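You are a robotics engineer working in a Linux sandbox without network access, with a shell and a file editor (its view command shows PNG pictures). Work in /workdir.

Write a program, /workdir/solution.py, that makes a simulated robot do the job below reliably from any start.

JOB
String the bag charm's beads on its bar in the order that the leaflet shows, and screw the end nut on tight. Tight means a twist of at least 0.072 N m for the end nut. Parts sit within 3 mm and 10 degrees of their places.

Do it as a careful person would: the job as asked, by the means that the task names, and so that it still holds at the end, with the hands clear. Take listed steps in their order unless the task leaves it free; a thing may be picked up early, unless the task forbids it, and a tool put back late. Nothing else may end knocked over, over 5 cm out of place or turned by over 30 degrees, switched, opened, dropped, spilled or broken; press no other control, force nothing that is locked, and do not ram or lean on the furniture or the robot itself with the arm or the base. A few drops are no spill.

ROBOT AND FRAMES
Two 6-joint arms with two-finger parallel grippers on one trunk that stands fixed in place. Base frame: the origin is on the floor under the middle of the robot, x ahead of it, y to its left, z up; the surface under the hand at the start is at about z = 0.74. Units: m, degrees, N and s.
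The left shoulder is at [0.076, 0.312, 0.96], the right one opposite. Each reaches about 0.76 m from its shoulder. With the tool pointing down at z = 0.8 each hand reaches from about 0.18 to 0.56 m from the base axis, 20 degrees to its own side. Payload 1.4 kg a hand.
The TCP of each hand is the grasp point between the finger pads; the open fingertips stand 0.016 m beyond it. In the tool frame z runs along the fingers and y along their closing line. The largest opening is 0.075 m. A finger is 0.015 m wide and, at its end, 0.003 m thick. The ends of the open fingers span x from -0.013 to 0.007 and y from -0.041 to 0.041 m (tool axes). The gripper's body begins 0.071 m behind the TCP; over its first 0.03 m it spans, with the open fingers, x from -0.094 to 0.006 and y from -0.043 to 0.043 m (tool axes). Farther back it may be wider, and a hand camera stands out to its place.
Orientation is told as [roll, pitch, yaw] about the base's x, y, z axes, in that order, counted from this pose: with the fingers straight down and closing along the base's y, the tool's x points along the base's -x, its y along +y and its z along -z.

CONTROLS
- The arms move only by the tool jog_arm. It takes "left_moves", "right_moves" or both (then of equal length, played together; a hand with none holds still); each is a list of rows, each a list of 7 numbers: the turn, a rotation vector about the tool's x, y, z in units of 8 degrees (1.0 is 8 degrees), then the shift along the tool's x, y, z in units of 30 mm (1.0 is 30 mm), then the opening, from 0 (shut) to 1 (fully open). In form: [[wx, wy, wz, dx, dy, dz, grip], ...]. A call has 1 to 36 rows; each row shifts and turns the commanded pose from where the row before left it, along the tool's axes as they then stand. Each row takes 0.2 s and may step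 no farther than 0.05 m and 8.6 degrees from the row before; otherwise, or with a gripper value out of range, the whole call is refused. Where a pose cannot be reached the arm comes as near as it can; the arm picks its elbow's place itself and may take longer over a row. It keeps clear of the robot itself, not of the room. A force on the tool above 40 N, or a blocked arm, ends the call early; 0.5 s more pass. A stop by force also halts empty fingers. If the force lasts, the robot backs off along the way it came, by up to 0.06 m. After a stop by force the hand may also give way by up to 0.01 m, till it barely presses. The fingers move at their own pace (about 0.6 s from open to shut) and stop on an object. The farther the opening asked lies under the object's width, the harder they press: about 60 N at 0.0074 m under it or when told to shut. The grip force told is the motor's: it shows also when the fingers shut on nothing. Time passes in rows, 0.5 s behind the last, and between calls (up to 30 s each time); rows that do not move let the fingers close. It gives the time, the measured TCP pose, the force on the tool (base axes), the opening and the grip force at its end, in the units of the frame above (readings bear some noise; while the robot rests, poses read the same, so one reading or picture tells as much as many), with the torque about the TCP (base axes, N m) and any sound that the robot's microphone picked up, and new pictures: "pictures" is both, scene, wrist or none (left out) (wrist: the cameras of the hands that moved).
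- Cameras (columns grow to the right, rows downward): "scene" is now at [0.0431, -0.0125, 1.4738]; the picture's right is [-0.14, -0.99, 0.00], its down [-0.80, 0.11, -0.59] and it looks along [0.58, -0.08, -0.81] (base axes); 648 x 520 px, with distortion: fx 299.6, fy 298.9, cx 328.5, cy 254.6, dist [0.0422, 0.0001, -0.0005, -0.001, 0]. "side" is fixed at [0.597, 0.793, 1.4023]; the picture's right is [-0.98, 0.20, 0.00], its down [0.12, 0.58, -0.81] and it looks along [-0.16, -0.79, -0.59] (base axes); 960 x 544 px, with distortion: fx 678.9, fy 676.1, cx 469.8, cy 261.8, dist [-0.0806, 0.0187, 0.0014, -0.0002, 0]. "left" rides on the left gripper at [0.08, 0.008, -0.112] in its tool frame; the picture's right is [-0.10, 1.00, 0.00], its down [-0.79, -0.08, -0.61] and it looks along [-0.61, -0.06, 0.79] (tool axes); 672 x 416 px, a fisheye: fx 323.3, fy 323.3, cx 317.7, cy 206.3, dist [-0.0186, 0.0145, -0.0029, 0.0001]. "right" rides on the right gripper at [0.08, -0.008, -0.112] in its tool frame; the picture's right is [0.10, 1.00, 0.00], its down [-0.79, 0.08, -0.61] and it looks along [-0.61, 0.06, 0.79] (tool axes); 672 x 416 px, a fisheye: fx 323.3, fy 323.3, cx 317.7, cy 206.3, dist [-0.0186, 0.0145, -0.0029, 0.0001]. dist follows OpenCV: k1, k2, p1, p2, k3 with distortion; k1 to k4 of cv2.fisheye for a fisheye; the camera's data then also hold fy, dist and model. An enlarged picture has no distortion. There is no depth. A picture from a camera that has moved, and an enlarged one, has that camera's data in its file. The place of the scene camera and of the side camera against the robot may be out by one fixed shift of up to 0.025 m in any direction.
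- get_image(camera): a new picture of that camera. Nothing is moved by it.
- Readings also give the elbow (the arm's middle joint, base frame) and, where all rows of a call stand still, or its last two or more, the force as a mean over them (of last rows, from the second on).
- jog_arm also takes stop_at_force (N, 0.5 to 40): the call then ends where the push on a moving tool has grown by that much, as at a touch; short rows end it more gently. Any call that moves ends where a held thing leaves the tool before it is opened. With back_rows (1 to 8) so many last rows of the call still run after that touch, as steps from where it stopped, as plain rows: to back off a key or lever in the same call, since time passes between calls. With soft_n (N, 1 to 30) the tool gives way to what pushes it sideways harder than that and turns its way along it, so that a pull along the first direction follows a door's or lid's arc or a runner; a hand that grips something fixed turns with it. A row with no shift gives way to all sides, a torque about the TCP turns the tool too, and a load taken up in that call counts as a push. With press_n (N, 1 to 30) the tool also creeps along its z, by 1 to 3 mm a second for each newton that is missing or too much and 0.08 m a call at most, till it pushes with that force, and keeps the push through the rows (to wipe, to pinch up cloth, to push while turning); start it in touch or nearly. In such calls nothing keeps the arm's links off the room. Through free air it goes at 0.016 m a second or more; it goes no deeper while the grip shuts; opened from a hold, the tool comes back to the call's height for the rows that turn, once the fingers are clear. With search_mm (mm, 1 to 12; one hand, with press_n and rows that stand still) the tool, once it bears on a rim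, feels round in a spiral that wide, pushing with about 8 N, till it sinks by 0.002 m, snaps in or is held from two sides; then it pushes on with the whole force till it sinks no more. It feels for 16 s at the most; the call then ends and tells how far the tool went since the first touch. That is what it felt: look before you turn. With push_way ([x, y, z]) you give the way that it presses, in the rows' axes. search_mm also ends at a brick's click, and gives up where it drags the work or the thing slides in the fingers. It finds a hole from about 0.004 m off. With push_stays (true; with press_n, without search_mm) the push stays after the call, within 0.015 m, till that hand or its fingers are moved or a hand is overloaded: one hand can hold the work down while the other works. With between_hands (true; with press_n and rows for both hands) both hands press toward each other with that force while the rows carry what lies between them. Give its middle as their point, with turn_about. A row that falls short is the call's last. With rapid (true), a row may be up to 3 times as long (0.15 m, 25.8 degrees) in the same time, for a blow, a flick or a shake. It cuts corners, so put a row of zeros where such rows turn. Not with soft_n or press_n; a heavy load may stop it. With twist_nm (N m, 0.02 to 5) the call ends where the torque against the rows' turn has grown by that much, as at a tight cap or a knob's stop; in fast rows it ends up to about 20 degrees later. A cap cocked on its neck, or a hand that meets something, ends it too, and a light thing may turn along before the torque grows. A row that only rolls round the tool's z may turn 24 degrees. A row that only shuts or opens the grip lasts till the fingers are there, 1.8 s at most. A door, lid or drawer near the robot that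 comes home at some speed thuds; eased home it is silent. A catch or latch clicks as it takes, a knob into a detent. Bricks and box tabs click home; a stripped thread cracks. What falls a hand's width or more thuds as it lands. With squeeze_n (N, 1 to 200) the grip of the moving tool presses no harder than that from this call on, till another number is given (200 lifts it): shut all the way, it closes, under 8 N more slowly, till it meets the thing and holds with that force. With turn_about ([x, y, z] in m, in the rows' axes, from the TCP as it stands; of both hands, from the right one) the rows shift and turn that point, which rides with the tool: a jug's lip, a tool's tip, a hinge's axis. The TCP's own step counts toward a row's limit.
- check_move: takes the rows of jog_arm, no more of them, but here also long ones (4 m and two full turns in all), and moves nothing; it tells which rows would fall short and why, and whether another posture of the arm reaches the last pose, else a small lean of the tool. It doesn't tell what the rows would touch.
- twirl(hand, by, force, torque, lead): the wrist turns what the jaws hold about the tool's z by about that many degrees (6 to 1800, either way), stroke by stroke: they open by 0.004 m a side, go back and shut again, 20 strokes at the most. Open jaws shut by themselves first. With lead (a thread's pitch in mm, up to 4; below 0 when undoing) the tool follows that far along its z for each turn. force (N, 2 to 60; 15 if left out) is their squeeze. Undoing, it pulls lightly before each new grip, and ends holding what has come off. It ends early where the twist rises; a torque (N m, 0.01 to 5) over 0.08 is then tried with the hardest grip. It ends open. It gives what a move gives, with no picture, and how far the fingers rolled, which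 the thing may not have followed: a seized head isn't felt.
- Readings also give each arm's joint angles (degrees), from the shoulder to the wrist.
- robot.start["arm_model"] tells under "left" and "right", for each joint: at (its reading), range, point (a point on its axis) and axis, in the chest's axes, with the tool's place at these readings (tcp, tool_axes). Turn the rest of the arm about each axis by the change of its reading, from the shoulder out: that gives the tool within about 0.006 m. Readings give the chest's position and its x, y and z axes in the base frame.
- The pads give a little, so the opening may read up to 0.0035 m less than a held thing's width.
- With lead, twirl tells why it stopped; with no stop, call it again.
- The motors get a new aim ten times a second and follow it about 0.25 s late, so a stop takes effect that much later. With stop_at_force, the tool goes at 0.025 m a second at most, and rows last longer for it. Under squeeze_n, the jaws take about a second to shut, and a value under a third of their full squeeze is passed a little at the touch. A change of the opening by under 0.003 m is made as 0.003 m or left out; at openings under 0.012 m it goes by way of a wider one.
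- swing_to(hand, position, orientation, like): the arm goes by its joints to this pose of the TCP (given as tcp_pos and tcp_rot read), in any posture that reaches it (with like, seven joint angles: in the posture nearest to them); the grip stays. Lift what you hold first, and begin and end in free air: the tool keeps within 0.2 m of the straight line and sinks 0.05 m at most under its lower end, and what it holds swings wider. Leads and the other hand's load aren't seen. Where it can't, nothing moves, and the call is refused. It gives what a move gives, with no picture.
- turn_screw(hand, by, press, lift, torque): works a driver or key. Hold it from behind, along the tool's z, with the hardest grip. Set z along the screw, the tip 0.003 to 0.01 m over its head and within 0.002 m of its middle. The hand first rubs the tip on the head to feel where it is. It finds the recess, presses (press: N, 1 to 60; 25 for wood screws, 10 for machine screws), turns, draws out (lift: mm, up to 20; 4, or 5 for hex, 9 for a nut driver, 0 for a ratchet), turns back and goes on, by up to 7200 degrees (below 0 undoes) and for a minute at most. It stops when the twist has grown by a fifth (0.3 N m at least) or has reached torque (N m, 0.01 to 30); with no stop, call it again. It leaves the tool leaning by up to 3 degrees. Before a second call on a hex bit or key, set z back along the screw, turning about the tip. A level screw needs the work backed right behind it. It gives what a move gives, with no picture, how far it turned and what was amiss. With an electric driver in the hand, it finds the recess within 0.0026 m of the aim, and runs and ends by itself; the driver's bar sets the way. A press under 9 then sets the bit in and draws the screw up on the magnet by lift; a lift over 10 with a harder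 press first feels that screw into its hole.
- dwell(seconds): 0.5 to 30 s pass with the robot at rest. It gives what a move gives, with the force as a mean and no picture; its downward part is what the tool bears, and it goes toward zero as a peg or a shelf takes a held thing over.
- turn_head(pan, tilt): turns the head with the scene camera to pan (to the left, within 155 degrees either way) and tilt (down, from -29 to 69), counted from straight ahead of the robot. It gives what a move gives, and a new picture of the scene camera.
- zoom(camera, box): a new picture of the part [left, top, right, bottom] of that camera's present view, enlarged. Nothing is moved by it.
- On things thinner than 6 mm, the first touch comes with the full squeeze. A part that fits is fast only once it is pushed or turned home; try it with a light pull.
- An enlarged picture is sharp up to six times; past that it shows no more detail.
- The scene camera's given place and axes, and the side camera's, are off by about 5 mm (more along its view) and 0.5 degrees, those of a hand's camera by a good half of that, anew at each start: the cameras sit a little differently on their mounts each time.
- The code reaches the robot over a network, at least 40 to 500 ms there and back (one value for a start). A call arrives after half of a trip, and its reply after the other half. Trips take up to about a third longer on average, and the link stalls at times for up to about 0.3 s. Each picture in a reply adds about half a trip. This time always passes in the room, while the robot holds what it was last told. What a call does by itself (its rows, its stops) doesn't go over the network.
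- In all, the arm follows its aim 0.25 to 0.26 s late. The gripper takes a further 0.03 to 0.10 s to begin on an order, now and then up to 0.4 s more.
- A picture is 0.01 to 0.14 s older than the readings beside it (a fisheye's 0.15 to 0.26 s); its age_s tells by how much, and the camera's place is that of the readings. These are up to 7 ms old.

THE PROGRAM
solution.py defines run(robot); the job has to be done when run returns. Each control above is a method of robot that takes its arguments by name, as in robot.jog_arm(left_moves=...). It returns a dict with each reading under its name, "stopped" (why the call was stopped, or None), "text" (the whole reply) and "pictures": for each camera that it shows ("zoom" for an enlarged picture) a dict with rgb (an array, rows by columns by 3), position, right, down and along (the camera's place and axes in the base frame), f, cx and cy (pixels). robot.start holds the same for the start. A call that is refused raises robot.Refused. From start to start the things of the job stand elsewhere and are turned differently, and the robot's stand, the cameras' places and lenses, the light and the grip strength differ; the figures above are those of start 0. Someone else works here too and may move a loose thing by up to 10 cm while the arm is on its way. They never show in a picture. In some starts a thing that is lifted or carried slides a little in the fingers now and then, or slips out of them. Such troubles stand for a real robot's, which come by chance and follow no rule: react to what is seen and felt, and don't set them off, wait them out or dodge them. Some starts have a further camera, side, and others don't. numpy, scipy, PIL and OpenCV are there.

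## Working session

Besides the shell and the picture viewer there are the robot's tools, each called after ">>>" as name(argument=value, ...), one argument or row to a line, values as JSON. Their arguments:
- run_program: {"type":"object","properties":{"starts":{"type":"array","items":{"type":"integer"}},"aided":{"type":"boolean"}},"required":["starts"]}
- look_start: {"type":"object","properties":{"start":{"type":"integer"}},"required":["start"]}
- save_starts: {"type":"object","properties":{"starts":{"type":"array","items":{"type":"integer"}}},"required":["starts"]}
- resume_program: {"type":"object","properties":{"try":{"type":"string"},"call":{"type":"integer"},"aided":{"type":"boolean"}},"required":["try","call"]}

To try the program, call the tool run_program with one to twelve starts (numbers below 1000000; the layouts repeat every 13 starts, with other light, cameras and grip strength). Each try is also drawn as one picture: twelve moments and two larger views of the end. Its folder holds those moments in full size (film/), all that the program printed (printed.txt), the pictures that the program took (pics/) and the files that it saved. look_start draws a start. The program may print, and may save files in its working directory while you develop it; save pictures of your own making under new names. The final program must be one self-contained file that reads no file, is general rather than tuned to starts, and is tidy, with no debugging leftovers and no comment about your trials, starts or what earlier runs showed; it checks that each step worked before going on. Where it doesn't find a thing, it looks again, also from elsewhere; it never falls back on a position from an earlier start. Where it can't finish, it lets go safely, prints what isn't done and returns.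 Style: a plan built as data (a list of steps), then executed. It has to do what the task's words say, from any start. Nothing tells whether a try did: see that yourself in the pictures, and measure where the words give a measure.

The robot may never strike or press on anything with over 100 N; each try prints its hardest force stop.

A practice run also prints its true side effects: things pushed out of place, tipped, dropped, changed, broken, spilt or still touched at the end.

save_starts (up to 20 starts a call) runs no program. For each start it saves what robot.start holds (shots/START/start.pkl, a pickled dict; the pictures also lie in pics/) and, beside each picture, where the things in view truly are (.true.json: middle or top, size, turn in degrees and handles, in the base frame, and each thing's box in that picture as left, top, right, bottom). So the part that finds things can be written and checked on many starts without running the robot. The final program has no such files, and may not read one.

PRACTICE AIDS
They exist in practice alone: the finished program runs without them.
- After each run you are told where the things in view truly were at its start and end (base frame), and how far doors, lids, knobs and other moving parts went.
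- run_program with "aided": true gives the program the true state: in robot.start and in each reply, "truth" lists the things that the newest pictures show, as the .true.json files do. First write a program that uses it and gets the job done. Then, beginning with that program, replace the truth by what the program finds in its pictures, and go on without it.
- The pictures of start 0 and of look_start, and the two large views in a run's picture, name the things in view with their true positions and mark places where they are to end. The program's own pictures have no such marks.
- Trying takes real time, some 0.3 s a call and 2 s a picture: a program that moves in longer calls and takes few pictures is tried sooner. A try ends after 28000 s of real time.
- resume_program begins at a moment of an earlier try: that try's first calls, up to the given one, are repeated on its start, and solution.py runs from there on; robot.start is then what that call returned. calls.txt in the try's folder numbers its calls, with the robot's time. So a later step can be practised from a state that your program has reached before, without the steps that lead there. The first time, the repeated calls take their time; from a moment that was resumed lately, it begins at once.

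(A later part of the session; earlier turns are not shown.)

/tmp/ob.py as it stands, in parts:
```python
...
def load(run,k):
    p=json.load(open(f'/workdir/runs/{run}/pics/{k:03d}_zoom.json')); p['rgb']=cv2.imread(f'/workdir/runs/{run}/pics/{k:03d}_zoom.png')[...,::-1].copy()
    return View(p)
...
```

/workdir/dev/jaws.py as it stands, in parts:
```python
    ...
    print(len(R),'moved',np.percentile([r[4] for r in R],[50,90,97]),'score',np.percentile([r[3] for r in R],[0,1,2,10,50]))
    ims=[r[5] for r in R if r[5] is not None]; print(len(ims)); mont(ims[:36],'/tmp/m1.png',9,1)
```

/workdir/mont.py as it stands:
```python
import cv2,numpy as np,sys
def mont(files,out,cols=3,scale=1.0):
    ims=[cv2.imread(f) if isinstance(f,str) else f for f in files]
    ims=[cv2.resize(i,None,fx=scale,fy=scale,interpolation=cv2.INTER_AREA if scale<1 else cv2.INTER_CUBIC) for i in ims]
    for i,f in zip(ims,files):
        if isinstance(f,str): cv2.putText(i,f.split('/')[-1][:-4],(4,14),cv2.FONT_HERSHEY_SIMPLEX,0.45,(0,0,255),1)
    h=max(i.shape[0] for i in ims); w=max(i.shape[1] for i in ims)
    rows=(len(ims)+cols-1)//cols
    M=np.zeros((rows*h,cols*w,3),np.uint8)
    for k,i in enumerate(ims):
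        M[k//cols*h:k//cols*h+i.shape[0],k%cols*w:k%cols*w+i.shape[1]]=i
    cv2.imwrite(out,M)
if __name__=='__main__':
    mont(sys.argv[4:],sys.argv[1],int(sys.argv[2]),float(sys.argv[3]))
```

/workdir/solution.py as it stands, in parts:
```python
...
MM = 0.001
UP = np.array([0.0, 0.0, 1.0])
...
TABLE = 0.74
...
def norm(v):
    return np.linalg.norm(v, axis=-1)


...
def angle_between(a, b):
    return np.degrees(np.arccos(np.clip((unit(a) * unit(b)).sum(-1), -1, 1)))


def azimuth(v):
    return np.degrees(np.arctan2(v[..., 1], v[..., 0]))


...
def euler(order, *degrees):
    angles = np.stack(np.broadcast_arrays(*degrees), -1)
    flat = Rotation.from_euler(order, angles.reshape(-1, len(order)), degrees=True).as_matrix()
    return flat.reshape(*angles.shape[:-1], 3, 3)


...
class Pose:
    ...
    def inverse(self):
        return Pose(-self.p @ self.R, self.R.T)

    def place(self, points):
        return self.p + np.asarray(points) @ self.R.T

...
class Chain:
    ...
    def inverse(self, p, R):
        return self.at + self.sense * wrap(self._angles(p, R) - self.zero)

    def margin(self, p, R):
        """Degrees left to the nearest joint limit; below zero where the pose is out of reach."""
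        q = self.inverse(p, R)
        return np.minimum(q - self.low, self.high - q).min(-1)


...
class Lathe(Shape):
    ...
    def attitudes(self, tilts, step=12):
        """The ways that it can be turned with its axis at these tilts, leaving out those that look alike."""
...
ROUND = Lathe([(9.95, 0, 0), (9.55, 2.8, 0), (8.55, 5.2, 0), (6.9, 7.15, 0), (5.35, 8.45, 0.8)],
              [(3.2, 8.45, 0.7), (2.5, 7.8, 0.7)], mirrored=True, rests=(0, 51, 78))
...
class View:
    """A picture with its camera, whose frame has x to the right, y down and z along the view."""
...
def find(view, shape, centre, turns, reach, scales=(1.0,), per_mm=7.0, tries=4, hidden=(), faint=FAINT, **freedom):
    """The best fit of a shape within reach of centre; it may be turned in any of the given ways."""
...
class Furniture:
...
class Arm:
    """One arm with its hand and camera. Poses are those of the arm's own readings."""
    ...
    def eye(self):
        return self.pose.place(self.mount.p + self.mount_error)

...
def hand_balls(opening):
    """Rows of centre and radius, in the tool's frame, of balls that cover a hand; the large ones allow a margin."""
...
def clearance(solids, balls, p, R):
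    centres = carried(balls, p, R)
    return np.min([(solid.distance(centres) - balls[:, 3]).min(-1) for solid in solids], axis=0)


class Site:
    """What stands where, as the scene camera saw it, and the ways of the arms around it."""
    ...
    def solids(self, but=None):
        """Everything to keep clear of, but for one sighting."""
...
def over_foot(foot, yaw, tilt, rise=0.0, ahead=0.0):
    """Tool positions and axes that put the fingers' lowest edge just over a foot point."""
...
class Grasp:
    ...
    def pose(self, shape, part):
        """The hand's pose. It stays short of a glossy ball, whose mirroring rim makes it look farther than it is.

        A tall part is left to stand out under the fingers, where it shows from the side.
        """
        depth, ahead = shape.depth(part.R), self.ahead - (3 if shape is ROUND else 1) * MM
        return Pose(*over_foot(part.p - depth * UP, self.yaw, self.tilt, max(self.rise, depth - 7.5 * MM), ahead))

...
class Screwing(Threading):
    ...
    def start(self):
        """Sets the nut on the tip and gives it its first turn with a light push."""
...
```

>>> run_program(
  starts=[4001,4002,4003,4004,4005,4006,4007,4008,4009,4010,4011,4013],
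  aided=false,
)

```text
start 4001: the program ran to its end; ended at 1701 s after 954 calls; force stops 0; side effects: none; picture: runs/035_start4001/film.png
truly, at the start (base frame, m): gold spacer bead middle [0.568, 0.232, 0.757], turned 132.0 degrees; teal round bead middle [0.503, -0.102, 0.76], turned 97.0 degrees; white hexagon bead middle [0.486, -0.209, 0.747], turned -43.0 degrees; pink melon bead middle [0.57, 0.144, 0.762], turned -39.0 degrees; yellow cube bead middle [0.553, 0.195, 0.76], turned -90.0 degrees; purple round bead middle [0.635, 0.286, 0.749], turned -121.0 degrees; black spacer bead middle [0.502, -0.025, 0.745], turned -92.0 degrees; end nut middle [0.561, -0.243, 0.748], turned 175.0 degrees
truly, at the end (base frame, m): gold spacer bead middle [0.55, 0.056, 0.781], turned -28.0 degrees; teal round bead middle [0.55, 0.056, 0.794], turned 107.0 degrees; white hexagon bead middle [0.55, 0.056, 0.81], turned -59.0 degrees; pink melon bead middle [0.55, 0.056, 0.828], turned 27.0 degrees; yellow cube bead middle [0.549, 0.056, 0.847], turned -117.0 degrees; purple round bead middle [0.55, 0.055, 0.863], turned -170.0 degrees; black spacer bead middle [0.549, 0.056, 0.877], turned -60.0 degrees; end nut middle [0.55, 0.055, 0.89], turned -69.0 degrees; bead board middle [0.525, 0.22, 0.749], turned -90.0 degrees; bead board middle [0.541, -0.113, 0.749], turned -90.0 degrees; green hexagon bead middle [0.496, 0.171, 0.759], turned -90.0 degrees
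Trying to string the gold spacer bead: the left arm stopped in row 8 (left hand): the held thing left the tool.
Trying to string the black spacer bead: the black spacer bead is not where it was seen.
Trying to string the black spacer bead: the black spacer bead is not where it was seen.
After 8.0 turns the end nut resists a twist of 0.32 N m.
The charm is finished.

start 4002: the program ran to its end; ended at 1253 s after 663 calls; force stops 0; side effects: none; picture: runs/035_start4002/film.png
truly, at the start (base frame, m): gold spacer bead middle [0.469, 0.26, 0.747], turned -96.0 degrees; teal round bead middle [0.508, -0.137, 0.76], turned -87.0 degrees; white hexagon bead middle [0.59, 0.014, 0.759], turned -170.0 degrees; pink melon bead middle [0.563, 0.358, 0.762], turned 47.0 degrees; yellow cube bead middle [0.567, 0.295, 0.76], turned 17.0 degrees; purple round bead middle [0.571, 0.179, 0.749], turned -146.0 degrees; black spacer bead middle [0.514, -0.08, 0.757], turned -79.0 degrees; end nut middle [0.53, -0.025, 0.76], turned 39.0 degrees; green hexagon bead middle [0.511, 0.242, 0.759], turned -94.0 degrees; bead board middle [0.543, 0.29, 0.749], turned -94.0 degrees; charm bar middle [0.55, 0.105, 0.819], turned -90.0 degrees; beading block middle [0.55, 0.105, 0.756], turned -90.0 degrees
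truly, at the end (base frame, m): gold spacer bead middle [0.55, 0.106, 0.781], turned -157.0 degrees; teal round bead middle [0.55, 0.106, 0.794], turned -131.0 degrees; white hexagon bead middle [0.55, 0.105, 0.81], turned 136.0 degrees; pink melon bead middle [0.55, 0.105, 0.828], turned -14.0 degrees; yellow cube bead middle [0.551, 0.105, 0.847], turned -127.0 degrees; purple round bead middle [0.55, 0.105, 0.863], turned -169.0 degrees; black spacer bead middle [0.55, 0.105, 0.877], turned 137.0 degrees; end nut middle [0.55, 0.105, 0.89], turned 173.0 degrees; green hexagon bead middle [0.511, 0.242, 0.759], turned -94.0 degrees; bead board middle [0.543, 0.29, 0.749], turned -94.0 degrees; bead board middle [0.54, -0.065, 0.749], turned -90.0 degrees
After 7.8 turns the end nut resists a twist of 0.20 N m.
The charm is finished.

start 4003: the program ran to its end; ended at 1470 s after 733 calls; force stops 0; side effects: none; picture: runs/035_start4003/film.png
truly, at the start (base frame, m): gold spacer bead middle [0.54, 0.121, 0.757], turned 176.0 degrees; teal round bead middle [0.419, -0.111, 0.749], turned -88.0 degrees; white hexagon bead middle [0.463, -0.316, 0.747], turned -118.0 degrees; pink melon bead middle [0.559, 0.169, 0.762], turned -157.0 degrees; yellow cube bead middle [0.614, 0.057, 0.748], turned 102.0 degrees; purple round bead middle [0.445, 0.187, 0.748], turned 138.0 degrees; black spacer bead middle [0.548, -0.135, 0.757], turned -52.0 degrees; end nut middle [0.536, -0.179, 0.76], turned 37.0 degrees; bead board middle [0.541, -0.207, 0.749], turned -94.0 degrees; red round bead middle [0.571, -0.184, 0.76], turned -94.0 degrees; charm bar middle [0.55, -0.045, 0.819], turned -90.0 degrees; beading block middle [0.55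, -0.045, 0.756], turned -90.0 degrees; green hexagon bead middle [0.514, 0.076, 0.759], turned -92.0 degrees
truly, at the end (base frame, m): gold spacer bead middle [0.55, -0.045, 0.781], turned 156.0 degrees; teal round bead middle [0.55, -0.045, 0.794], turned -142.0 degrees; white hexagon bead middle [0.549, -0.045, 0.81], turned -70.0 degrees; pink melon bead middle [0.55, -0.045, 0.828], turned 165.0 degrees; yellow cube bead middle [0.55, -0.045, 0.847], turned -124.0 degrees; purple round bead middle [0.55, -0.045, 0.863], turned 56.0 degrees; black spacer bead middle [0.55, -0.045, 0.877], turned 138.0 degrees; end nut middle [0.55, -0.045, 0.89], turned 176.0 degrees; bead board middle [0.543, 0.125, 0.749], turned -92.0 degrees; green hexagon bead middle [0.513, 0.076, 0.759], turned -92.0 degrees; bead board middle [0.541, -0.208, 0.749], turned -94.0 degrees
Trying to screw the end nut tight: the right arm stopped in row 10 (right hand): the held thing left the tool.
After 8.0 turns the end nut resists a twist of 0.30 N m.
The charm is finished.

start 4004: the program ran to its end; ended at 1245 s after 671 calls; force stops 0; side effects: none; picture: runs/035_start4004/film.png
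truly, at the start (base frame, m): gold spacer bead middle [0.56, 0.209, 0.757], turned -131.0 degrees; teal round bead middle [0.568, -0.191, 0.76], turned 21.0 degrees; white hexagon bead middle [0.528, -0.19, 0.759], turned -69.0 degrees; pink melon bead middle [0.551, 0.113, 0.762], turned 86.0 degrees; yellow cube bead middle [0.581, 0.294, 0.748], turned 105.0 degrees; purple round bead middle [0.484, 0.22, 0.76], turned 172.0 degrees; black spacer bead middle [0.471, -0.129, 0.745], turned -89.0 degrees; end nut middle [0.482, -0.178, 0.76], turned -145.0 degrees
truly, at the end (base frame, m): gold spacer bead middle [0.55, 0.006, 0.781], turned -165.0 degrees; teal round bead middle [0.55, 0.006, 0.794], turned 15.0 degrees; white hexagon bead middle [0.549, 0.005, 0.81], turned -85.0 degrees; pink melon bead middle [0.549, 0.005, 0.828], turned 67.0 degrees; yellow cube bead middle [0.549, 0.006, 0.847], turned 69.0 degrees; purple round bead middle [0.55, 0.005, 0.863], turned 113.0 degrees; black spacer bead middle [0.55, 0.005, 0.877], turned 25.0 degrees; end nut middle [0.55, 0.005, 0.89], turned -28.0 degrees; bead board middle [0.54, 0.175, 0.749], turned -90.0 degrees; bead board middle [0.539, -0.166, 0.749], turned -91.0 degrees; green hexagon bead middle [0.512, 0.125, 0.759], turned -90.0 degrees
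After 7.8 turns the end nut resists a twist of 0.25 N m.
The charm is finished.

start 4005: the program ran to its end; ended at 1458 s after 809 calls; force stops 0; side effects: none; picture: runs/035_start4005/film.png
truly, at the start (base frame, m): gold spacer bead middle [0.542, 0.15, 0.757], turned 75.0 degrees; teal round bead middle [0.624, -0.177, 0.749], turned -33.0 degrees; white hexagon bead middle [0.592, -0.086, 0.749], turned 101.0 degrees; pink melon bead middle [0.525, 0.25, 0.762], turned 155.0 degrees; yellow cube bead middle [0.474, 0.27, 0.76], turned 86.0 degrees; purple round bead middle [0.577, 0.137, 0.76], turned -70.0 degrees; black spacer bead middle [0.469, -0.185, 0.747], turned 91.0 degrees; end nut middle [0.487, -0.021, 0.748], turned -117.0 degrees
truly, at the end (base frame, m): gold spacer bead middle [0.55, 0.055, 0.781], turned 24.0 degrees; teal round bead middle [0.55, 0.055, 0.794], turned 50.0 degrees; white hexagon bead middle [0.551, 0.055, 0.81], turned 27.0 degrees; pink melon bead middle [0.551, 0.055, 0.828], turned 93.0 degrees; yellow cube bead middle [0.551, 0.055, 0.847], turned 67.0 degrees; purple round bead middle [0.55, 0.055, 0.863], turned -164.0 degrees; black spacer bead middle [0.55, 0.055, 0.877], turned -36.0 degrees; end nut middle [0.55, 0.055, 0.89], turned 35.0 degrees; bead board middle [0.529, -0.143, 0.749], turned -80.0 degrees; bead board middle [0.525, 0.202, 0.749], turned -89.0 degrees; red round bead middle [0.552, -0.114, 0.76], turned -80.0 degrees; green hexagon bead middle [0.498, 0.152, 0.759], turned -89.0 degrees
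Trying to start the end nut: the end nut is not where it was seen.
After 8.0 turns the end nut resists a twist of 0.16 N m.
The charm is finished.

start 4006: the program ran to its end; ended at 2822 s after 1156 calls; force stops 0; side effects: none; picture: runs/035_start4006/film.png
truly, at the start (base frame, m): gold spacer bead middle [0.552, 0.285, 0.757], turned 126.0 degrees; teal round bead middle [0.427, 0.01, 0.748], turned 35.0 degrees; white hexagon bead middle [0.556, -0.174, 0.747], turned -42.0 degrees; pink melon bead middle [0.583, 0.327, 0.762], turned 2.0 degrees; yellow cube bead middle [0.555, 0.222, 0.76], turned 40.0 degrees; purple round bead middle [0.468, 0.225, 0.748], turned -147.0 degrees; black spacer bead middle [0.511, 0.042, 0.745], turned 87.0 degrees; end nut middle [0.643, -0.067, 0.748], turned -97.0 degrees; green hexagon bead middle [0.511, 0.227, 0.759], turned -93.0 degrees; charm bar middle [0.55, 0.105, 0.819], turned -90.0 degrees; bead board middle [0.542, 0.275, 0.749], turned -93.0 degrees; beading block middle [0.55, 0.105, 0.756], turned -90.0 degrees; red round bead middle [0.568, -0.04, 0.76], turned -90.0 degrees; bead board middle [0.54, -0.065, 0.749], turned -90.0 degrees
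truly, at the end (base frame, m): gold spacer bead middle [0.549, 0.106, 0.781], turned 45.0 degrees; teal round bead middle [0.549, 0.106, 0.794], turned -7.0 degrees; white hexagon bead middle [0.55, 0.106, 0.81], turned -44.0 degrees; pink melon bead middle [0.549, 0.106, 0.828], turned -83.0 degrees; yellow cube bead middle [0.549, 0.105, 0.847], turned -27.0 degrees; purple round bead middle [0.664, 0.046, 0.749], turned 30.0 degrees; black spacer bead middle [0.511, 0.042, 0.745], turned 87.0 degrees; end nut middle [0.643, -0.067, 0.748], turned -97.0 degrees; bead board middle [0.54, -0.065, 0.749], turned -90.0 degrees; bead board middle [0.542, 0.276, 0.749], turned -93.0 degrees; green hexagon bead middle [0.512, 0.227, 0.759], turned -93.0 degrees
Trying to string the purple round bead: the left arm stopped in row 22 (left hand): the held thing left the tool.
Trying to string the purple round bead: no hand can take the purple round bead where it lies.
Trying to string the purple round bead: no hand can take the purple round bead where it lies.
Trying to string the purple round bead: the left arm cannot reach that far.
Trying to string the purple round bead: the purple round bead is not where it was seen.
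Trying to string the purple round bead: the left arm cannot reach that far.
Trying to string the purple round bead: the left arm cannot reach that far.
Trying to string the purple round bead: no hand can take the purple round bead where it lies.
Trying to string the purple round bead: no hand can take the purple round bead where it lies.
Trying to string the purple round bead: the left arm cannot reach that far.
Trying to string the purple round bead: no hand can take the purple round bead where it lies.
Trying to string the purple round bead: no hand can take the purple round bead where it lies.
Trying to string the purple round bead: the left arm cannot reach that far.
Trying to string the purple round bead: the purple round bead is not where it was seen.
Not done: string the purple round bead; string the black spacer bead; start the end nut; screw the end nut tight.

start 4007: the program ran to its end; ended at 1107 s after 678 calls; force stops 0; side effects: none; picture: runs/035_start4007/film.png
truly, at the start (base frame, m): gold spacer bead middle [0.524, 0.202, 0.757], turned 150.0 degrees; teal round bead middle [0.526, -0.25, 0.76], turned -66.0 degrees; white hexagon bead middle [0.49, -0.125, 0.747], turned -81.0 degrees; pink melon bead middle [0.544, 0.153, 0.762], turned -90.0 degrees; yellow cube bead middle [0.485, 0.2, 0.76], turned 99.0 degrees; purple round bead middle [0.643, 0.211, 0.748], turned -105.0 degrees; black spacer bead middle [0.589, -0.234, 0.757], turned -15.0 degrees; end nut middle [0.52, -0.29, 0.76], turned 160.0 degrees; bead board middle [0.54, -0.215, 0.749], turned -90.0 degrees
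truly, at the end (base frame, m): gold spacer bead middle [0.55, -0.044, 0.781], turned 94.0 degrees; teal round bead middle [0.55, -0.045, 0.794], turned -56.0 degrees; white hexagon bead middle [0.55, -0.044, 0.81], turned -167.0 degrees; pink melon bead middle [0.55, -0.044, 0.828], turned -136.0 degrees; yellow cube bead middle [0.551, -0.044, 0.847], turned 80.0 degrees; purple round bead middle [0.551, -0.044, 0.863], turned 170.0 degrees; black spacer bead middle [0.55, -0.044, 0.877], turned 105.0 degrees; end nut middle [0.55, -0.045, 0.89], turned -95.0 degrees; bead board middle [0.542, -0.216, 0.749], turned -91.0 degrees; bead board middle [0.516, 0.128, 0.749], turned -89.0 degrees; green hexagon bead middle [0.489, 0.078, 0.759], turned -89.0 degrees
After 8.5 turns the end nut resists a twist of 0.29 N m.
The charm is finished.

start 4008: the program ran to its end; ended at 1279 s after 766 calls; force stops 0; side effects: none; picture: runs/035_start4008/film.png
truly, at the start (base frame, m): gold spacer bead middle [0.597, 0.261, 0.747], turned -171.0 degrees; teal round bead middle [0.626, -0.115, 0.749], turned 118.0 degrees; white hexagon bead middle [0.503, 0.051, 0.759], turned 29.0 degrees; pink melon bead middle [0.525, 0.341, 0.762], turned -32.0 degrees; yellow cube bead middle [0.59, 0.327, 0.76], turned -180.0 degrees; purple round bead middle [0.584, 0.414, 0.76], turned -174.0 degrees; black spacer bead middle [0.471, -0.031, 0.745], turned 2.0 degrees; end nut middle [0.468, -0.097, 0.748], turned 150.0 degrees; green hexagon bead middle [0.514, 0.285, 0.759], turned -82.0 degrees; charm bar middle [0.55, 0.155, 0.819], turned -90.0 degrees; bead board middle [0.535, 0.338, 0.749], turned -82.0 degrees; beading block middle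 [0.55, 0.155, 0.756], turned -90.0 degrees
truly, at the end (base frame, m): gold spacer bead middle [0.55, 0.155, 0.781], turned 109.0 degrees; teal round bead middle [0.55, 0.155, 0.794], turned 117.0 degrees; white hexagon bead middle [0.55, 0.155, 0.81], turned -57.0 degrees; pink melon bead middle [0.55, 0.156, 0.828], turned -97.0 degrees; yellow cube bead middle [0.551, 0.156, 0.847], turned 48.0 degrees; purple round bead middle [0.55, 0.155, 0.863], turned 66.0 degrees; black spacer bead middle [0.55, 0.156, 0.877], turned -34.0 degrees; end nut middle [0.55, 0.155, 0.89], turned -48.0 degrees; bead board middle [0.534, 0.339, 0.749], turned -82.0 degrees; green hexagon bead middle [0.513, 0.286, 0.759], turned -82.0 degrees; bead board middle [0.54, -0.015, 0.749], turned -90.0 degrees
After 7.8 turns the end nut resists a twist of 0.23 N m.
The charm is finished.

start 4009: the program ran to its end; ended at 1338 s after 769 calls; force stops 0; side effects: none; picture: runs/035_start4009/film.png
truly, at the start (base frame, m): gold spacer bead middle [0.485, 0.196, 0.757], turned 14.0 degrees; teal round bead middle [0.49, -0.222, 0.76], turned -9.0 degrees; white hexagon bead middle [0.505, -0.076, 0.759], turned 61.0 degrees; pink melon bead middle [0.592, 0.187, 0.762], turned -70.0 degrees; yellow cube bead middle [0.567, 0.28, 0.748], turned -1.0 degrees; purple round bead middle [0.415, 0.145, 0.749], turned 25.0 degrees; black spacer bead middle [0.482, -0.17, 0.757], turned -174.0 degrees; end nut middle [0.597, -0.247, 0.749], turned -107.0 degrees; green hexagon bead middle [0.512, 0.125, 0.759], turned -90.0 degrees; bead board middle [0.54, 0.175, 0.749], turned -90.0 degrees; charm bar middle [0.55, 0.005, 0.819], turned -90.0 degrees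; beading block middle [0.55, 0.005, 0.756], turned -90.0 degrees
truly, at the end (base frame, m): gold spacer bead middle [0.55, 0.005, 0.781], turned -7.0 degrees; teal round bead middle [0.55, 0.006, 0.794], turned 11.0 degrees; white hexagon bead middle [0.55, 0.005, 0.81], turned 44.0 degrees; pink melon bead middle [0.55, 0.005, 0.828], turned -103.0 degrees; yellow cube bead middle [0.55, 0.004, 0.847], turned -6.0 degrees; purple round bead middle [0.55, 0.005, 0.863], turned 35.0 degrees; black spacer bead middle [0.55, 0.005, 0.877], turned -49.0 degrees; end nut middle [0.55, 0.005, 0.89], turned 42.0 degrees; bead board middle [0.544, 0.176, 0.749], turned -90.0 degrees; green hexagon bead middle [0.516, 0.126, 0.759], turned -90.0 degrees; bead board middle [0.542, -0.151, 0.749], turned -102.0 degrees
After 8.0 turns the end nut resists a twist of 0.28 N m.
The charm is finished.

start 4010: the program ran to its end; ended at 1282 s after 775 calls; force stops 0; side effects: none; picture: runs/035_start4010/film.png
truly, at the start (base frame, m): gold spacer bead middle [0.531, 0.233, 0.757], turned -130.0 degrees; teal round bead middle [0.523, -0.306, 0.749], turned 95.0 degrees; white hexagon bead middle [0.489, -0.186, 0.759], turned 80.0 degrees; pink melon bead middle [0.523, 0.164, 0.762], turned 73.0 degrees; yellow cube bead middle [0.467, 0.085, 0.748], turned -102.0 degrees; purple round bead middle [0.617, 0.305, 0.749], turned 48.0 degrees; black spacer bead middle [0.498, -0.087, 0.757], turned -7.0 degrees; end nut middle [0.579, -0.09, 0.76], turned 115.0 degrees
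truly, at the end (base frame, m): gold spacer bead middle [0.55, 0.005, 0.781], turned -177.0 degrees; teal round bead middle [0.55, 0.005, 0.794], turned 3.0 degrees; white hexagon bead middle [0.55, 0.004, 0.81], turned 101.0 degrees; pink melon bead middle [0.55, 0.005, 0.828], turned 31.0 degrees; yellow cube bead middle [0.55, 0.005, 0.847], turned -122.0 degrees; purple round bead middle [0.55, 0.005, 0.863], turned -122.0 degrees; black spacer bead middle [0.549, 0.005, 0.877], turned -56.0 degrees; end nut middle [0.55, 0.005, 0.89], turned -123.0 degrees; bead board middle [0.531, -0.167, 0.749], turned -92.0 degrees; bead board middle [0.538, 0.171, 0.749], turned -91.0 degrees; green hexagon bead middle [0.51, 0.121, 0.759], turned -91.0 degrees
After 7.8 turns the end nut resists a twist of 0.20 N m.
The charm is finished.

start 4011: the program ran to its end; ended at 1314 s after 735 calls; force stops 0; side effects: none; picture: runs/035_start4011/film.png
truly, at the start (base frame, m): gold spacer bead middle [0.609, 0.068, 0.747], turned -166.0 degrees; teal round bead middle [0.495, -0.255, 0.76], turned 89.0 degrees; white hexagon bead middle [0.443, -0.155, 0.75], turned -117.0 degrees; pink melon bead middle [0.514, 0.199, 0.762], turned 20.0 degrees; yellow cube bead middle [0.548, 0.128, 0.76], turned -67.0 degrees; purple round bead middle [0.422, 0.184, 0.749], turned 68.0 degrees; black spacer bead middle [0.526, -0.173, 0.757], turned 176.0 degrees; end nut middle [0.496, -0.216, 0.76], turned -7.0 degrees; green hexagon bead middle [0.512, 0.075, 0.759], turned -90.0 degrees; bead board middle [0.54, 0.125, 0.749], turned -90.0 degrees; charm bar middle [0.55, -0.045, 0.819], turned -90.0 degrees; beading block middle [0.55, -0.045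, 0.756], turned -90.0 degrees; bead board middle [0.531, -0.239, 0.749], turned -95.0 degrees
truly, at the end (base frame, m): gold spacer bead middle [0.55, -0.044, 0.781], turned 126.0 degrees; teal round bead middle [0.55, -0.044, 0.794], turned 95.0 degrees; white hexagon bead middle [0.55, -0.044, 0.81], turned -161.0 degrees; pink melon bead middle [0.55, -0.045, 0.828], turned 6.0 degrees; yellow cube bead middle [0.55, -0.045, 0.847], turned -113.0 degrees; purple round bead middle [0.55, -0.044, 0.863], turned -30.0 degrees; black spacer bead middle [0.549, -0.045, 0.877], turned 33.0 degrees; end nut middle [0.55, -0.045, 0.89], turned 112.0 degrees; bead board middle [0.531, -0.239, 0.749], turned -95.0 degrees; bead board middle [0.539, 0.125, 0.749], turned -91.0 degrees; red round bead middle [0.561, -0.216, 0.76], turned -95.0 degrees; green hexagon bead middle [0.51, 0.076, 0.759], turned -91.0 degrees
After 8.0 turns the end nut resists a twist of 0.23 N m.
The charm is finished.

start 4013: the program ran to its end; ended at 1475 s after 806 calls; force stops 0; side effects: none; picture: runs/035_start4013/film.png
truly, at the start (base frame, m): gold spacer bead middle [0.547, 0.186, 0.757], turned 6.0 degrees; teal round bead middle [0.556, -0.075, 0.748], turned 15.0 degrees; white hexagon bead middle [0.522, -0.242, 0.759], turned 18.0 degrees; pink melon bead middle [0.588, 0.113, 0.762], turned 179.0 degrees; yellow cube bead middle [0.578, 0.236, 0.76], turned 48.0 degrees; purple round bead middle [0.501, 0.246, 0.76], turned -15.0 degrees; black spacer bead middle [0.449, -0.16, 0.745], turned -90.0 degrees; end nut middle [0.571, -0.233, 0.76], turned 78.0 degrees
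truly, at the end (base frame, m): gold spacer bead middle [0.55, 0.005, 0.781], turned -59.0 degrees; teal round bead middle [0.55, 0.005, 0.794], turned -59.0 degrees; white hexagon bead middle [0.55, 0.005, 0.81], turned 48.0 degrees; pink melon bead middle [0.55, 0.005, 0.828], turned 130.0 degrees; yellow cube bead middle [0.55, 0.005, 0.847], turned -29.0 degrees; purple round bead middle [0.55, 0.004, 0.863], turned 179.0 degrees; black spacer bead middle [0.55, 0.005, 0.877], turned -59.0 degrees; end nut middle [0.55, 0.005, 0.89], turned -65.0 degrees; green hexagon bead middle [0.513, 0.117, 0.759], turned -95.0 degrees; bead board middle [0.545, 0.164, 0.749], turned -95.0 degrees; bead board middle [0.54, -0.165, 0.749], turned -90.0 degrees
Trying to start the end nut: no hand can take the end nut where it lies.
Trying to start the end nut: no hand can take the end nut where it lies.
Trying to start the end nut: the end nut is not where it was seen.
After 7.8 turns the end nut resists a twist of 0.29 N m.
The charm is finished.
```

```bash
cd /workdir; ls runs/035_start4006/pics | grep scene.png | tr '\n' ' '; python - <<'E'
import cv2,glob
from mont import mont
def sheet(run,sel,out,size=300,cols=4):
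    d=f'runs/{run}/pics/'; ims=[]
    for k in sel:
        im=cv2.imread(glob.glob(f'{d}{k:03d}_*.png')[0]); s=size/max(im.shape[:2]); im=cv2.resize(im,None,fx=s,fy=s,interpolation=cv2.INTER_AREA)
        cv2.putText(im,run[-4:]+':'+str(k),(4,16),cv2.FONT_HERSHEY_SIMPLEX,0.55,(0,0,255),2); ims.append(im)
    return ims
ims=[]
for run,m in ('035_start4006',8),('035_start4001',4):
    d=f'runs/{run}/pics/'
    sc=sorted(int(f.split('/')[-1].split('_')[0]) for f in glob.glob(d+'*_scene.png'))
    n=sorted(int(f.split('/')[-1].split('_')[0]) for f in glob.glob(d+'*_zoom.png'))
    ims+=sheet(run,[k for k in n if k<sc[2]][-m:],None)
mont(ims,'/tmp/m1.png',4)
E
```

```text
000_scene.png 003_scene.png 1047_scene.png 1134_scene.png 308_scene.png 330_scene.png 372_scene.png 436_scene.png 523_scene.png 586_scene.png 649_scene.png 733_scene.png 793_scene.png 881_scene.png 964_scene.png 
```

View /tmp/m1.png

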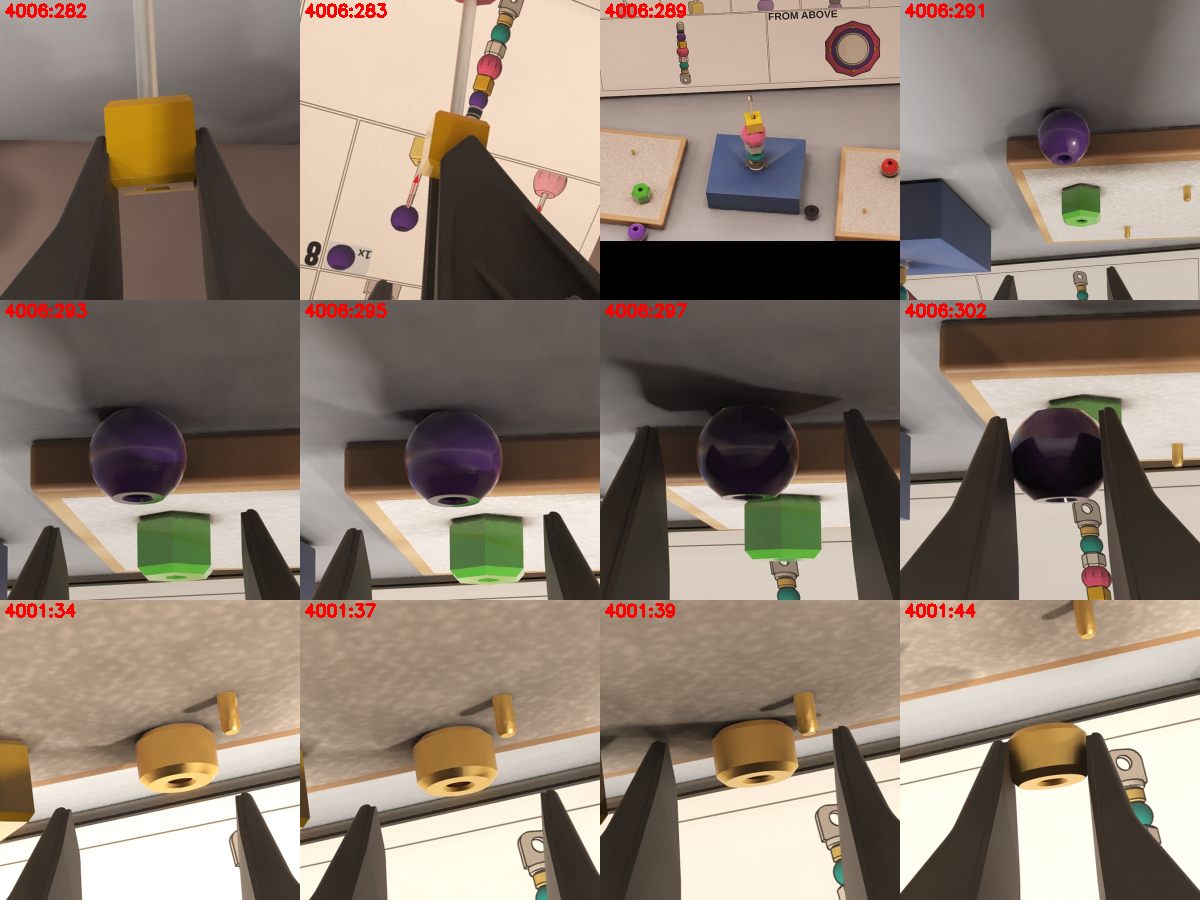

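View /workdir/runs/035_start4006/film.png

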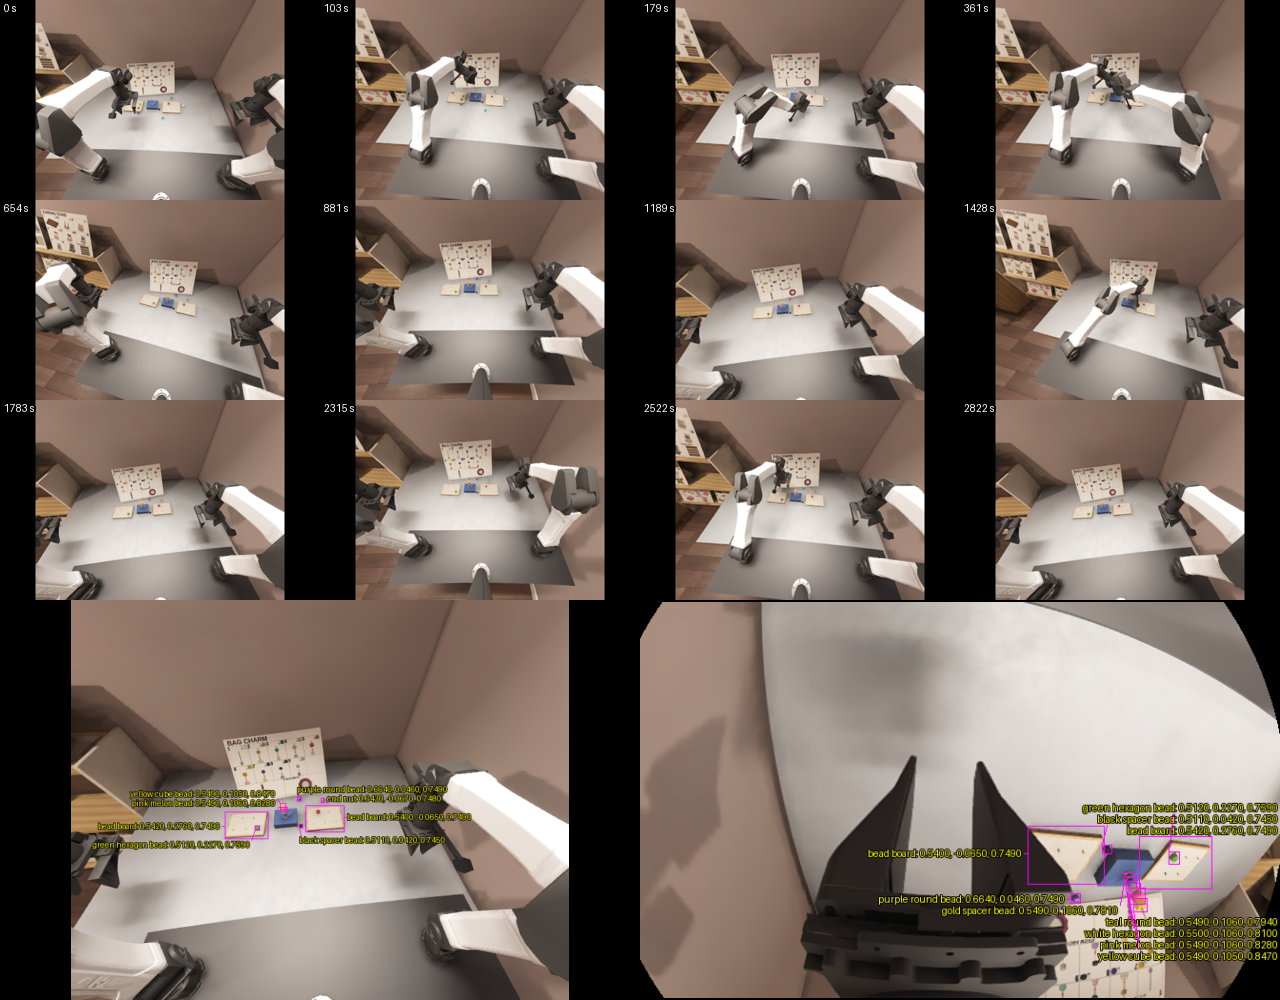

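```bash
cd /workdir && cat > /tmp/far.py <<'E'
import sys,json,pickle,glob,numpy as np,cv2
sys.path.insert(0,'/workdir')
from solution import *
np.set_printoptions(precision=3,suppress=True,linewidth=200)
st=pickle.load(open('/workdir/shots/113/start.pkl','rb'))
class R: start=st
arms=[Arm(R,'left'),Arm(R,'right')]
a=arms[0]
rs=np.arange(0.55,0.75,0.001)
for tilt in 45,48,51,54:
    out=[]
    for lift,m in (0.06,5),(0.075,-8),(0.03,0),(0.03,-8),(0.0,-8),(0.0,-13):
        p,Rr=over_foot(np.column_stack([a.chain.base[0]+rs,a.chain.base[1]+0*rs,0*rs+TABLE]),0*rs,tilt+0*rs)
        ok=a.chain.margin(p+lift*UP,Rr)>m
        out.append((lift,m,round(float(rs[ok].max()),3)))
    print(tilt,out,'camera over table',round((Pose(p[0],Rr[0]).place([.08,0,-.112])[2]-TABLE)/MM))
print([norm((np.array([.664,.046,0])-x.chain.base)[:2]) for x in arms])
d='/workdir/runs/035_start4006/pics/'
n=sorted(int(f.split('/')[-1].split('_')[0]) for f in glob.glob(d+'*_zoom.png'))
for k in n:
    if 308<k<660:
        p=json.load(open(f'{d}{k:03d}_zoom.json')); cam=View(p).camera
        if cam.p[2]<1.2 and cam.p[0]>0.45:
            tool=cam@a.mount.inverse()
            print(k,tool.p,'yaw %.0f tilt %.0f margin %.1f'%(azimuth(tool.axis),angle_between(tool.axis,-UP),a.chain.margin(tool.p,tool.R)))
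E
python /tmp/far.py
```

```text
45 [(0.06, 5, 0.672), (0.075, -8, 0.676), (0.03, 0, 0.678), (0.03, -8, 0.681), (0.0, -8, 0.682), (0.0, -13, 0.682)] camera over table 39
48 [(0.06, 5, 0.684), (0.075, -8, 0.689), (0.03, 0, 0.689), (0.03, -8, 0.692), (0.0, -8, 0.693), (0.0, -13, 0.693)] camera over table 32
51 [(0.06, 5, 0.695), (0.075, -8, 0.7), (0.03, 0, 0.7), (0.03, -8, 0.703), (0.0, -8, 0.703), (0.0, -13, 0.704)] camera over table 24
54 [(0.06, 5, 0.706), (0.075, -8, 0.711), (0.03, 0, 0.71), (0.03, -8, 0.714), (0.0, -8, 0.713), (0.0, -13, 0.714)] camera over table 17
[np.float64(0.6554851758628871), np.float64(0.6960043446531063)]
325 [0.65  0.047 0.816] yaw 7 tilt 45 margin 8.6
430 [0.572 0.204 0.864] yaw -11 tilt 19 margin 25.7
432 [0.631 0.061 0.82 ] yaw 21 tilt 46 margin 10.7
493 [0.571 0.191 0.866] yaw 0 tilt 19 margin 23.4
495 [0.575 0.303 0.874] yaw 10 tilt 20 margin 30.1
497 [0.579 0.417 0.866] yaw 25 tilt 19 margin 16.9
500 [ 0.573 -0.114  0.866] yaw 9 tilt 20 margin -14.0
502 [ 0.574 -0.226  0.874] yaw -3 tilt 20 margin -14.0
519 [0.617 0.049 0.815] yaw 44 tilt 45 margin -14.0
580 [0.577 0.218 0.869] yaw -20 tilt 19 margin 22.4
582 [0.63  0.062 0.817] yaw 21 tilt 46 margin 14.0
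642 [0.574 0.205 0.866] yaw -10 tilt 19 margin 24.8
645 [0.629 0.061 0.818] yaw 21 tilt 45 margin 13.1
```

```bash
cd /workdir && cat > /tmp/far2.py <<'E'
import sys,json,pickle,glob,numpy as np,cv2
sys.path.insert(0,'/workdir')
from solution import *
from mont import mont
np.set_printoptions(precision=1,suppress=True,linewidth=200)
st=pickle.load(open('/workdir/shots/113/start.pkl','rb'))
class R: start=st
arms=[Arm(R,'left'),Arm(R,'right')]
a=arms[0]
d='/workdir/runs/035_start4006/pics/'
def load(k):
    p=json.load(open(f'{d}{k:03d}_zoom.json')); p['rgb']=cv2.imread(f'{d}{k:03d}_zoom.png')[...,::-1].copy(); return View(p)
true=np.array([.664,.046,.749])
for k in 325,432,582,645:
    v=load(k); fit=find(v,ROUND,true,ROUND.attitudes(ROUND.rests),0.03,(0.94,1,1.06),tries=6)
    print(k,round(fit.score),(fit.pose.p-true)/MM)
site=Site(arms)
site.furniture=Furniture(Pose(np.array([.762,.105,.871]),euler('ZY',0,-60)),[Pose(np.array([.54,-.065,.752]),np.eye(3)),Pose(np.array([.542,.275,.752]),np.eye(3))],Pose(np.array([.55,.105,.772]),np.eye(3)))
yaw=np.arange(-66,40,6.)
for tilt in 35,40,45,48:
    p,Rr=over_foot(true-0.009*UP,yaw,tilt+0*yaw,ahead=-0.003)
    print('tilt',tilt); print(' yaw',yaw)
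    print(' margin',a.chain.margin(p+0.025*UP,Rr)); print(' +10mm ',a.chain.margin(p+0.025*UP+[.009,-.004,0],Rr))
    print(' clear ',clearance(site.solids(),hand_balls(.035),p+.003*UP,Rr)/MM)
ims=[]
for k in 325,432,582,645:
    im=cv2.imread(f'{d}{k:03d}_zoom.png'); ims.append(cv2.resize(im,(330,330)))
mont(ims,'/tmp/m1.png',4)
E
python /tmp/far2.py
```

```text
325 31 [10.7 10.5 -1.1]
432 25 [13.2 12.2 -4.9]
582 28 [11.2  9.  -5.6]
645 26 [11.6 10.  -5.4]
tilt 35
 yaw [-66. -60. -54. -48. -42. -36. -30. -24. -18. -12.  -6.   0.   6.  12.  18.  24.  30.  36.]
 margin [-14. -14. -14. -14. -14. -14. -14. -14. -14. -14. -14. -14. -14. -14. -14. -14. -14. -14.]
 +10mm  [-14. -14. -14. -14. -14. -14. -14. -14. -14. -14. -14. -14. -14. -14. -14. -14. -14. -14.]
 clear  [  1.3   1.6   2.1   1.6 -11.8 -24.8 -35.7 -34.7 -23.3 -10.2   3.2   5.    5.    5.    5.    5.    5.    4.6]
tilt 40
 yaw [-66. -60. -54. -48. -42. -36. -30. -24. -18. -12.  -6.   0.   6.  12.  18.  24.  30.  36.]
 margin [-14.  -14.  -14.  -14.   -3.    3.9   7.1   8.3   7.8   5.5   0.5 -14.  -14.  -14.  -14.  -14.  -14.  -14. ]
 +10mm  [-14. -14. -14. -14. -14. -14. -14. -14. -14. -14. -14. -14. -14. -14. -14. -14. -14. -14.]
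 clear  [  1.3  -1.8  -5.3  -6.5 -12.1 -22.1 -31.3 -30.6 -20.6 -11.5  -6.2  -4.4   4.1   5.    5.    5.    5.    5. ]
tilt 45
 yaw [-66. -60. -54. -48. -42. -36. -30. -24. -18. -12.  -6.   0.   6.  12.  18.  24.  30.  36.]
 margin [-14.  -14.    5.5  13.9  19.1  22.4  24.4  25.1  24.8  23.3  20.6  16.2   9.4  -3.9 -14.  -14.  -14.  -14. ]
 +10mm  [-14.  -14.  -14.    2.7  10.3  14.6  17.   18.   17.6  15.8  12.3   6.2  -7.1 -14.  -14.  -14.  -14.  -14. ]
 clear  [  1.4  -8.2 -14.8 -18.5 -24.6 -31.  -34.7 -34.2 -30.3 -23.7 -18.5 -15.2  -2.5   1.5   0.7  -0.5   1.5   1.5]
tilt 48
 yaw [-66. -60. -54. -48. -42. -36. -30. -24. -18. -12.  -6.   0.   6.  12.  18.  24.  30.  36.]
 margin [-14.    5.3  15.8  22.3  26.7  29.6  31.4  32.1  31.8  30.5  28.   24.2  18.7  10.2  -9.5 -14.  -14.  -14. ]
 +10mm  [-14.  -14.    5.7  14.5  19.9  23.3  25.4  26.2  25.8  24.3  21.4  16.9   9.7  -4.6 -14.  -14.  -14.  -14. ]
 clear  [ -2.3  -9.3 -17.6 -25.8 -30.4 -38.9 -44.1 -43.7 -38.  -29.3 -26.1 -19.5  -4.3  -6.1  -6.1  -7.5  -6.1  -6.1]
```

View /tmp/m1.png

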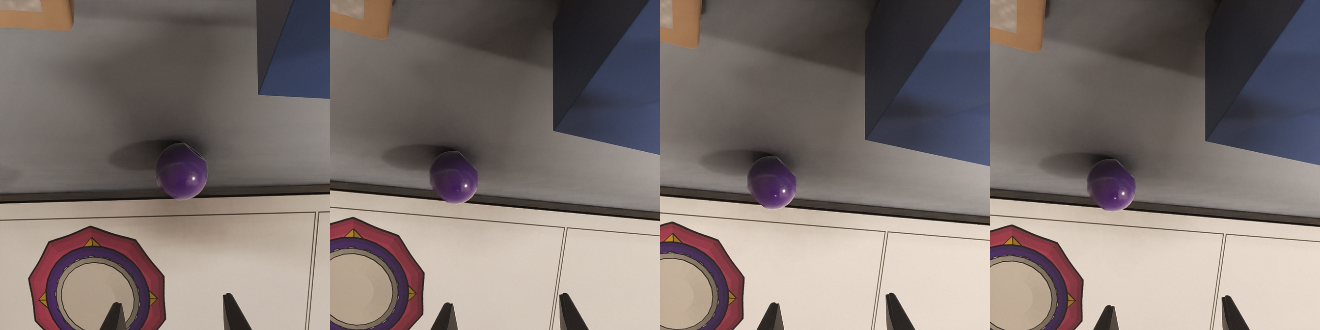

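```bash
cd /workdir && cmp solution.py /tmp/final_035.py && echo SAME && wc -l solution.py && python -m py_compile solution.py && echo compiles && grep -nE "truth|open\(|pickle|imread|imwrite|np\.load|np\.save" solution.py | head; ls; ls -d tries/035* 2>/dev/null || ls -d */035* 2>/dev/null
```

```text
SAME
1992 solution.py
compiles
__pycache__
bad.py
build.py
dev
ims.py
mont.py
nutlog.py
pics
rep.py
runs
shots
solution.py
src
start0
zm.py
runs/035_start4001
runs/035_start4002
runs/035_start4003
runs/035_start4004
runs/035_start4005
runs/035_start4006
runs/035_start4007
runs/035_start4008
runs/035_start4009
runs/035_start4010
runs/035_start4011
runs/035_start4013
```

```bash
cd /workdir && ls runs/035_start4001 && for d in runs/035_start*; do echo "== $d"; tail -n 12 $d/printed.txt | cut -c1-200; done
```

```text
calls.txt
film
film.png
pics
printed.txt
solution.py
== runs/035_start4001
Trying to string the gold spacer bead: the left arm stopped in row 8 (left hand): the held thing left the tool.
Trying to string the black spacer bead: the black spacer bead is not where it was seen.
Trying to string the black spacer bead: the black spacer bead is not where it was seen.
After 8.0 turns the end nut resists a twist of 0.32 N m.
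The charm is finished.
== runs/035_start4002
After 7.8 turns the end nut resists a twist of 0.20 N m.
The charm is finished.
== runs/035_start4003
Trying to screw the end nut tight: the right arm stopped in row 10 (right hand): the held thing left the tool.
After 8.0 turns the end nut resists a twist of 0.30 N m.
The charm is finished.
== runs/035_start4004
After 7.8 turns the end nut resists a twist of 0.25 N m.
The charm is finished.
== runs/035_start4005
Trying to start the end nut: the end nut is not where it was seen.
After 8.0 turns the end nut resists a twist of 0.16 N m.
The charm is finished.
== runs/035_start4006
Trying to string the purple round bead: the left arm cannot reach that far.
Trying to string the purple round bead: the purple round bead is not where it was seen.
Trying to string the purple round bead: the left arm cannot reach that far.
Trying to string the purple round bead: the left arm cannot reach that far.
Trying to string the purple round bead: no hand can take the purple round bead where it lies.
Trying to string the purple round bead: no hand can take the purple round bead where it lies.
Trying to string the purple round bead: the left arm cannot reach that far.
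Trying to string the purple round bead: no hand can take the purple round bead where it lies.
Trying to string the purple round bead: no hand can take the purple round bead where it lies.
Trying to string the purple round bead: the left arm cannot reach that far.
Trying to string the purple round bead: the purple round bead is not where it was seen.
Not done: string the purple round bead; string the black spacer bead; start the end nut; screw the end nut tight.
== runs/035_start4007
After 8.5 turns the end nut resists a twist of 0.29 N m.
The charm is finished.
== runs/035_start4008
After 7.8 turns the end nut resists a twist of 0.23 N m.
The charm is finished.
== runs/035_start4009
After 8.0 turns the end nut resists a twist of 0.28 N m.
The charm is finished.
== runs/035_start4010
After 7.8 turns the end nut resists a twist of 0.20 N m.
The charm is finished.
== runs/035_start4011
After 8.0 turns the end nut resists a twist of 0.23 N m.
The charm is finished.
== runs/035_start4013
Trying to start the end nut: no hand can take the end nut where it lies.
Trying to start the end nut: no hand can take the end nut where it lies.
Trying to start the end nut: the end nut is not where it was seen.
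After 7.8 turns the end nut resists a twist of 0.29 N m.
The charm is finished.
```

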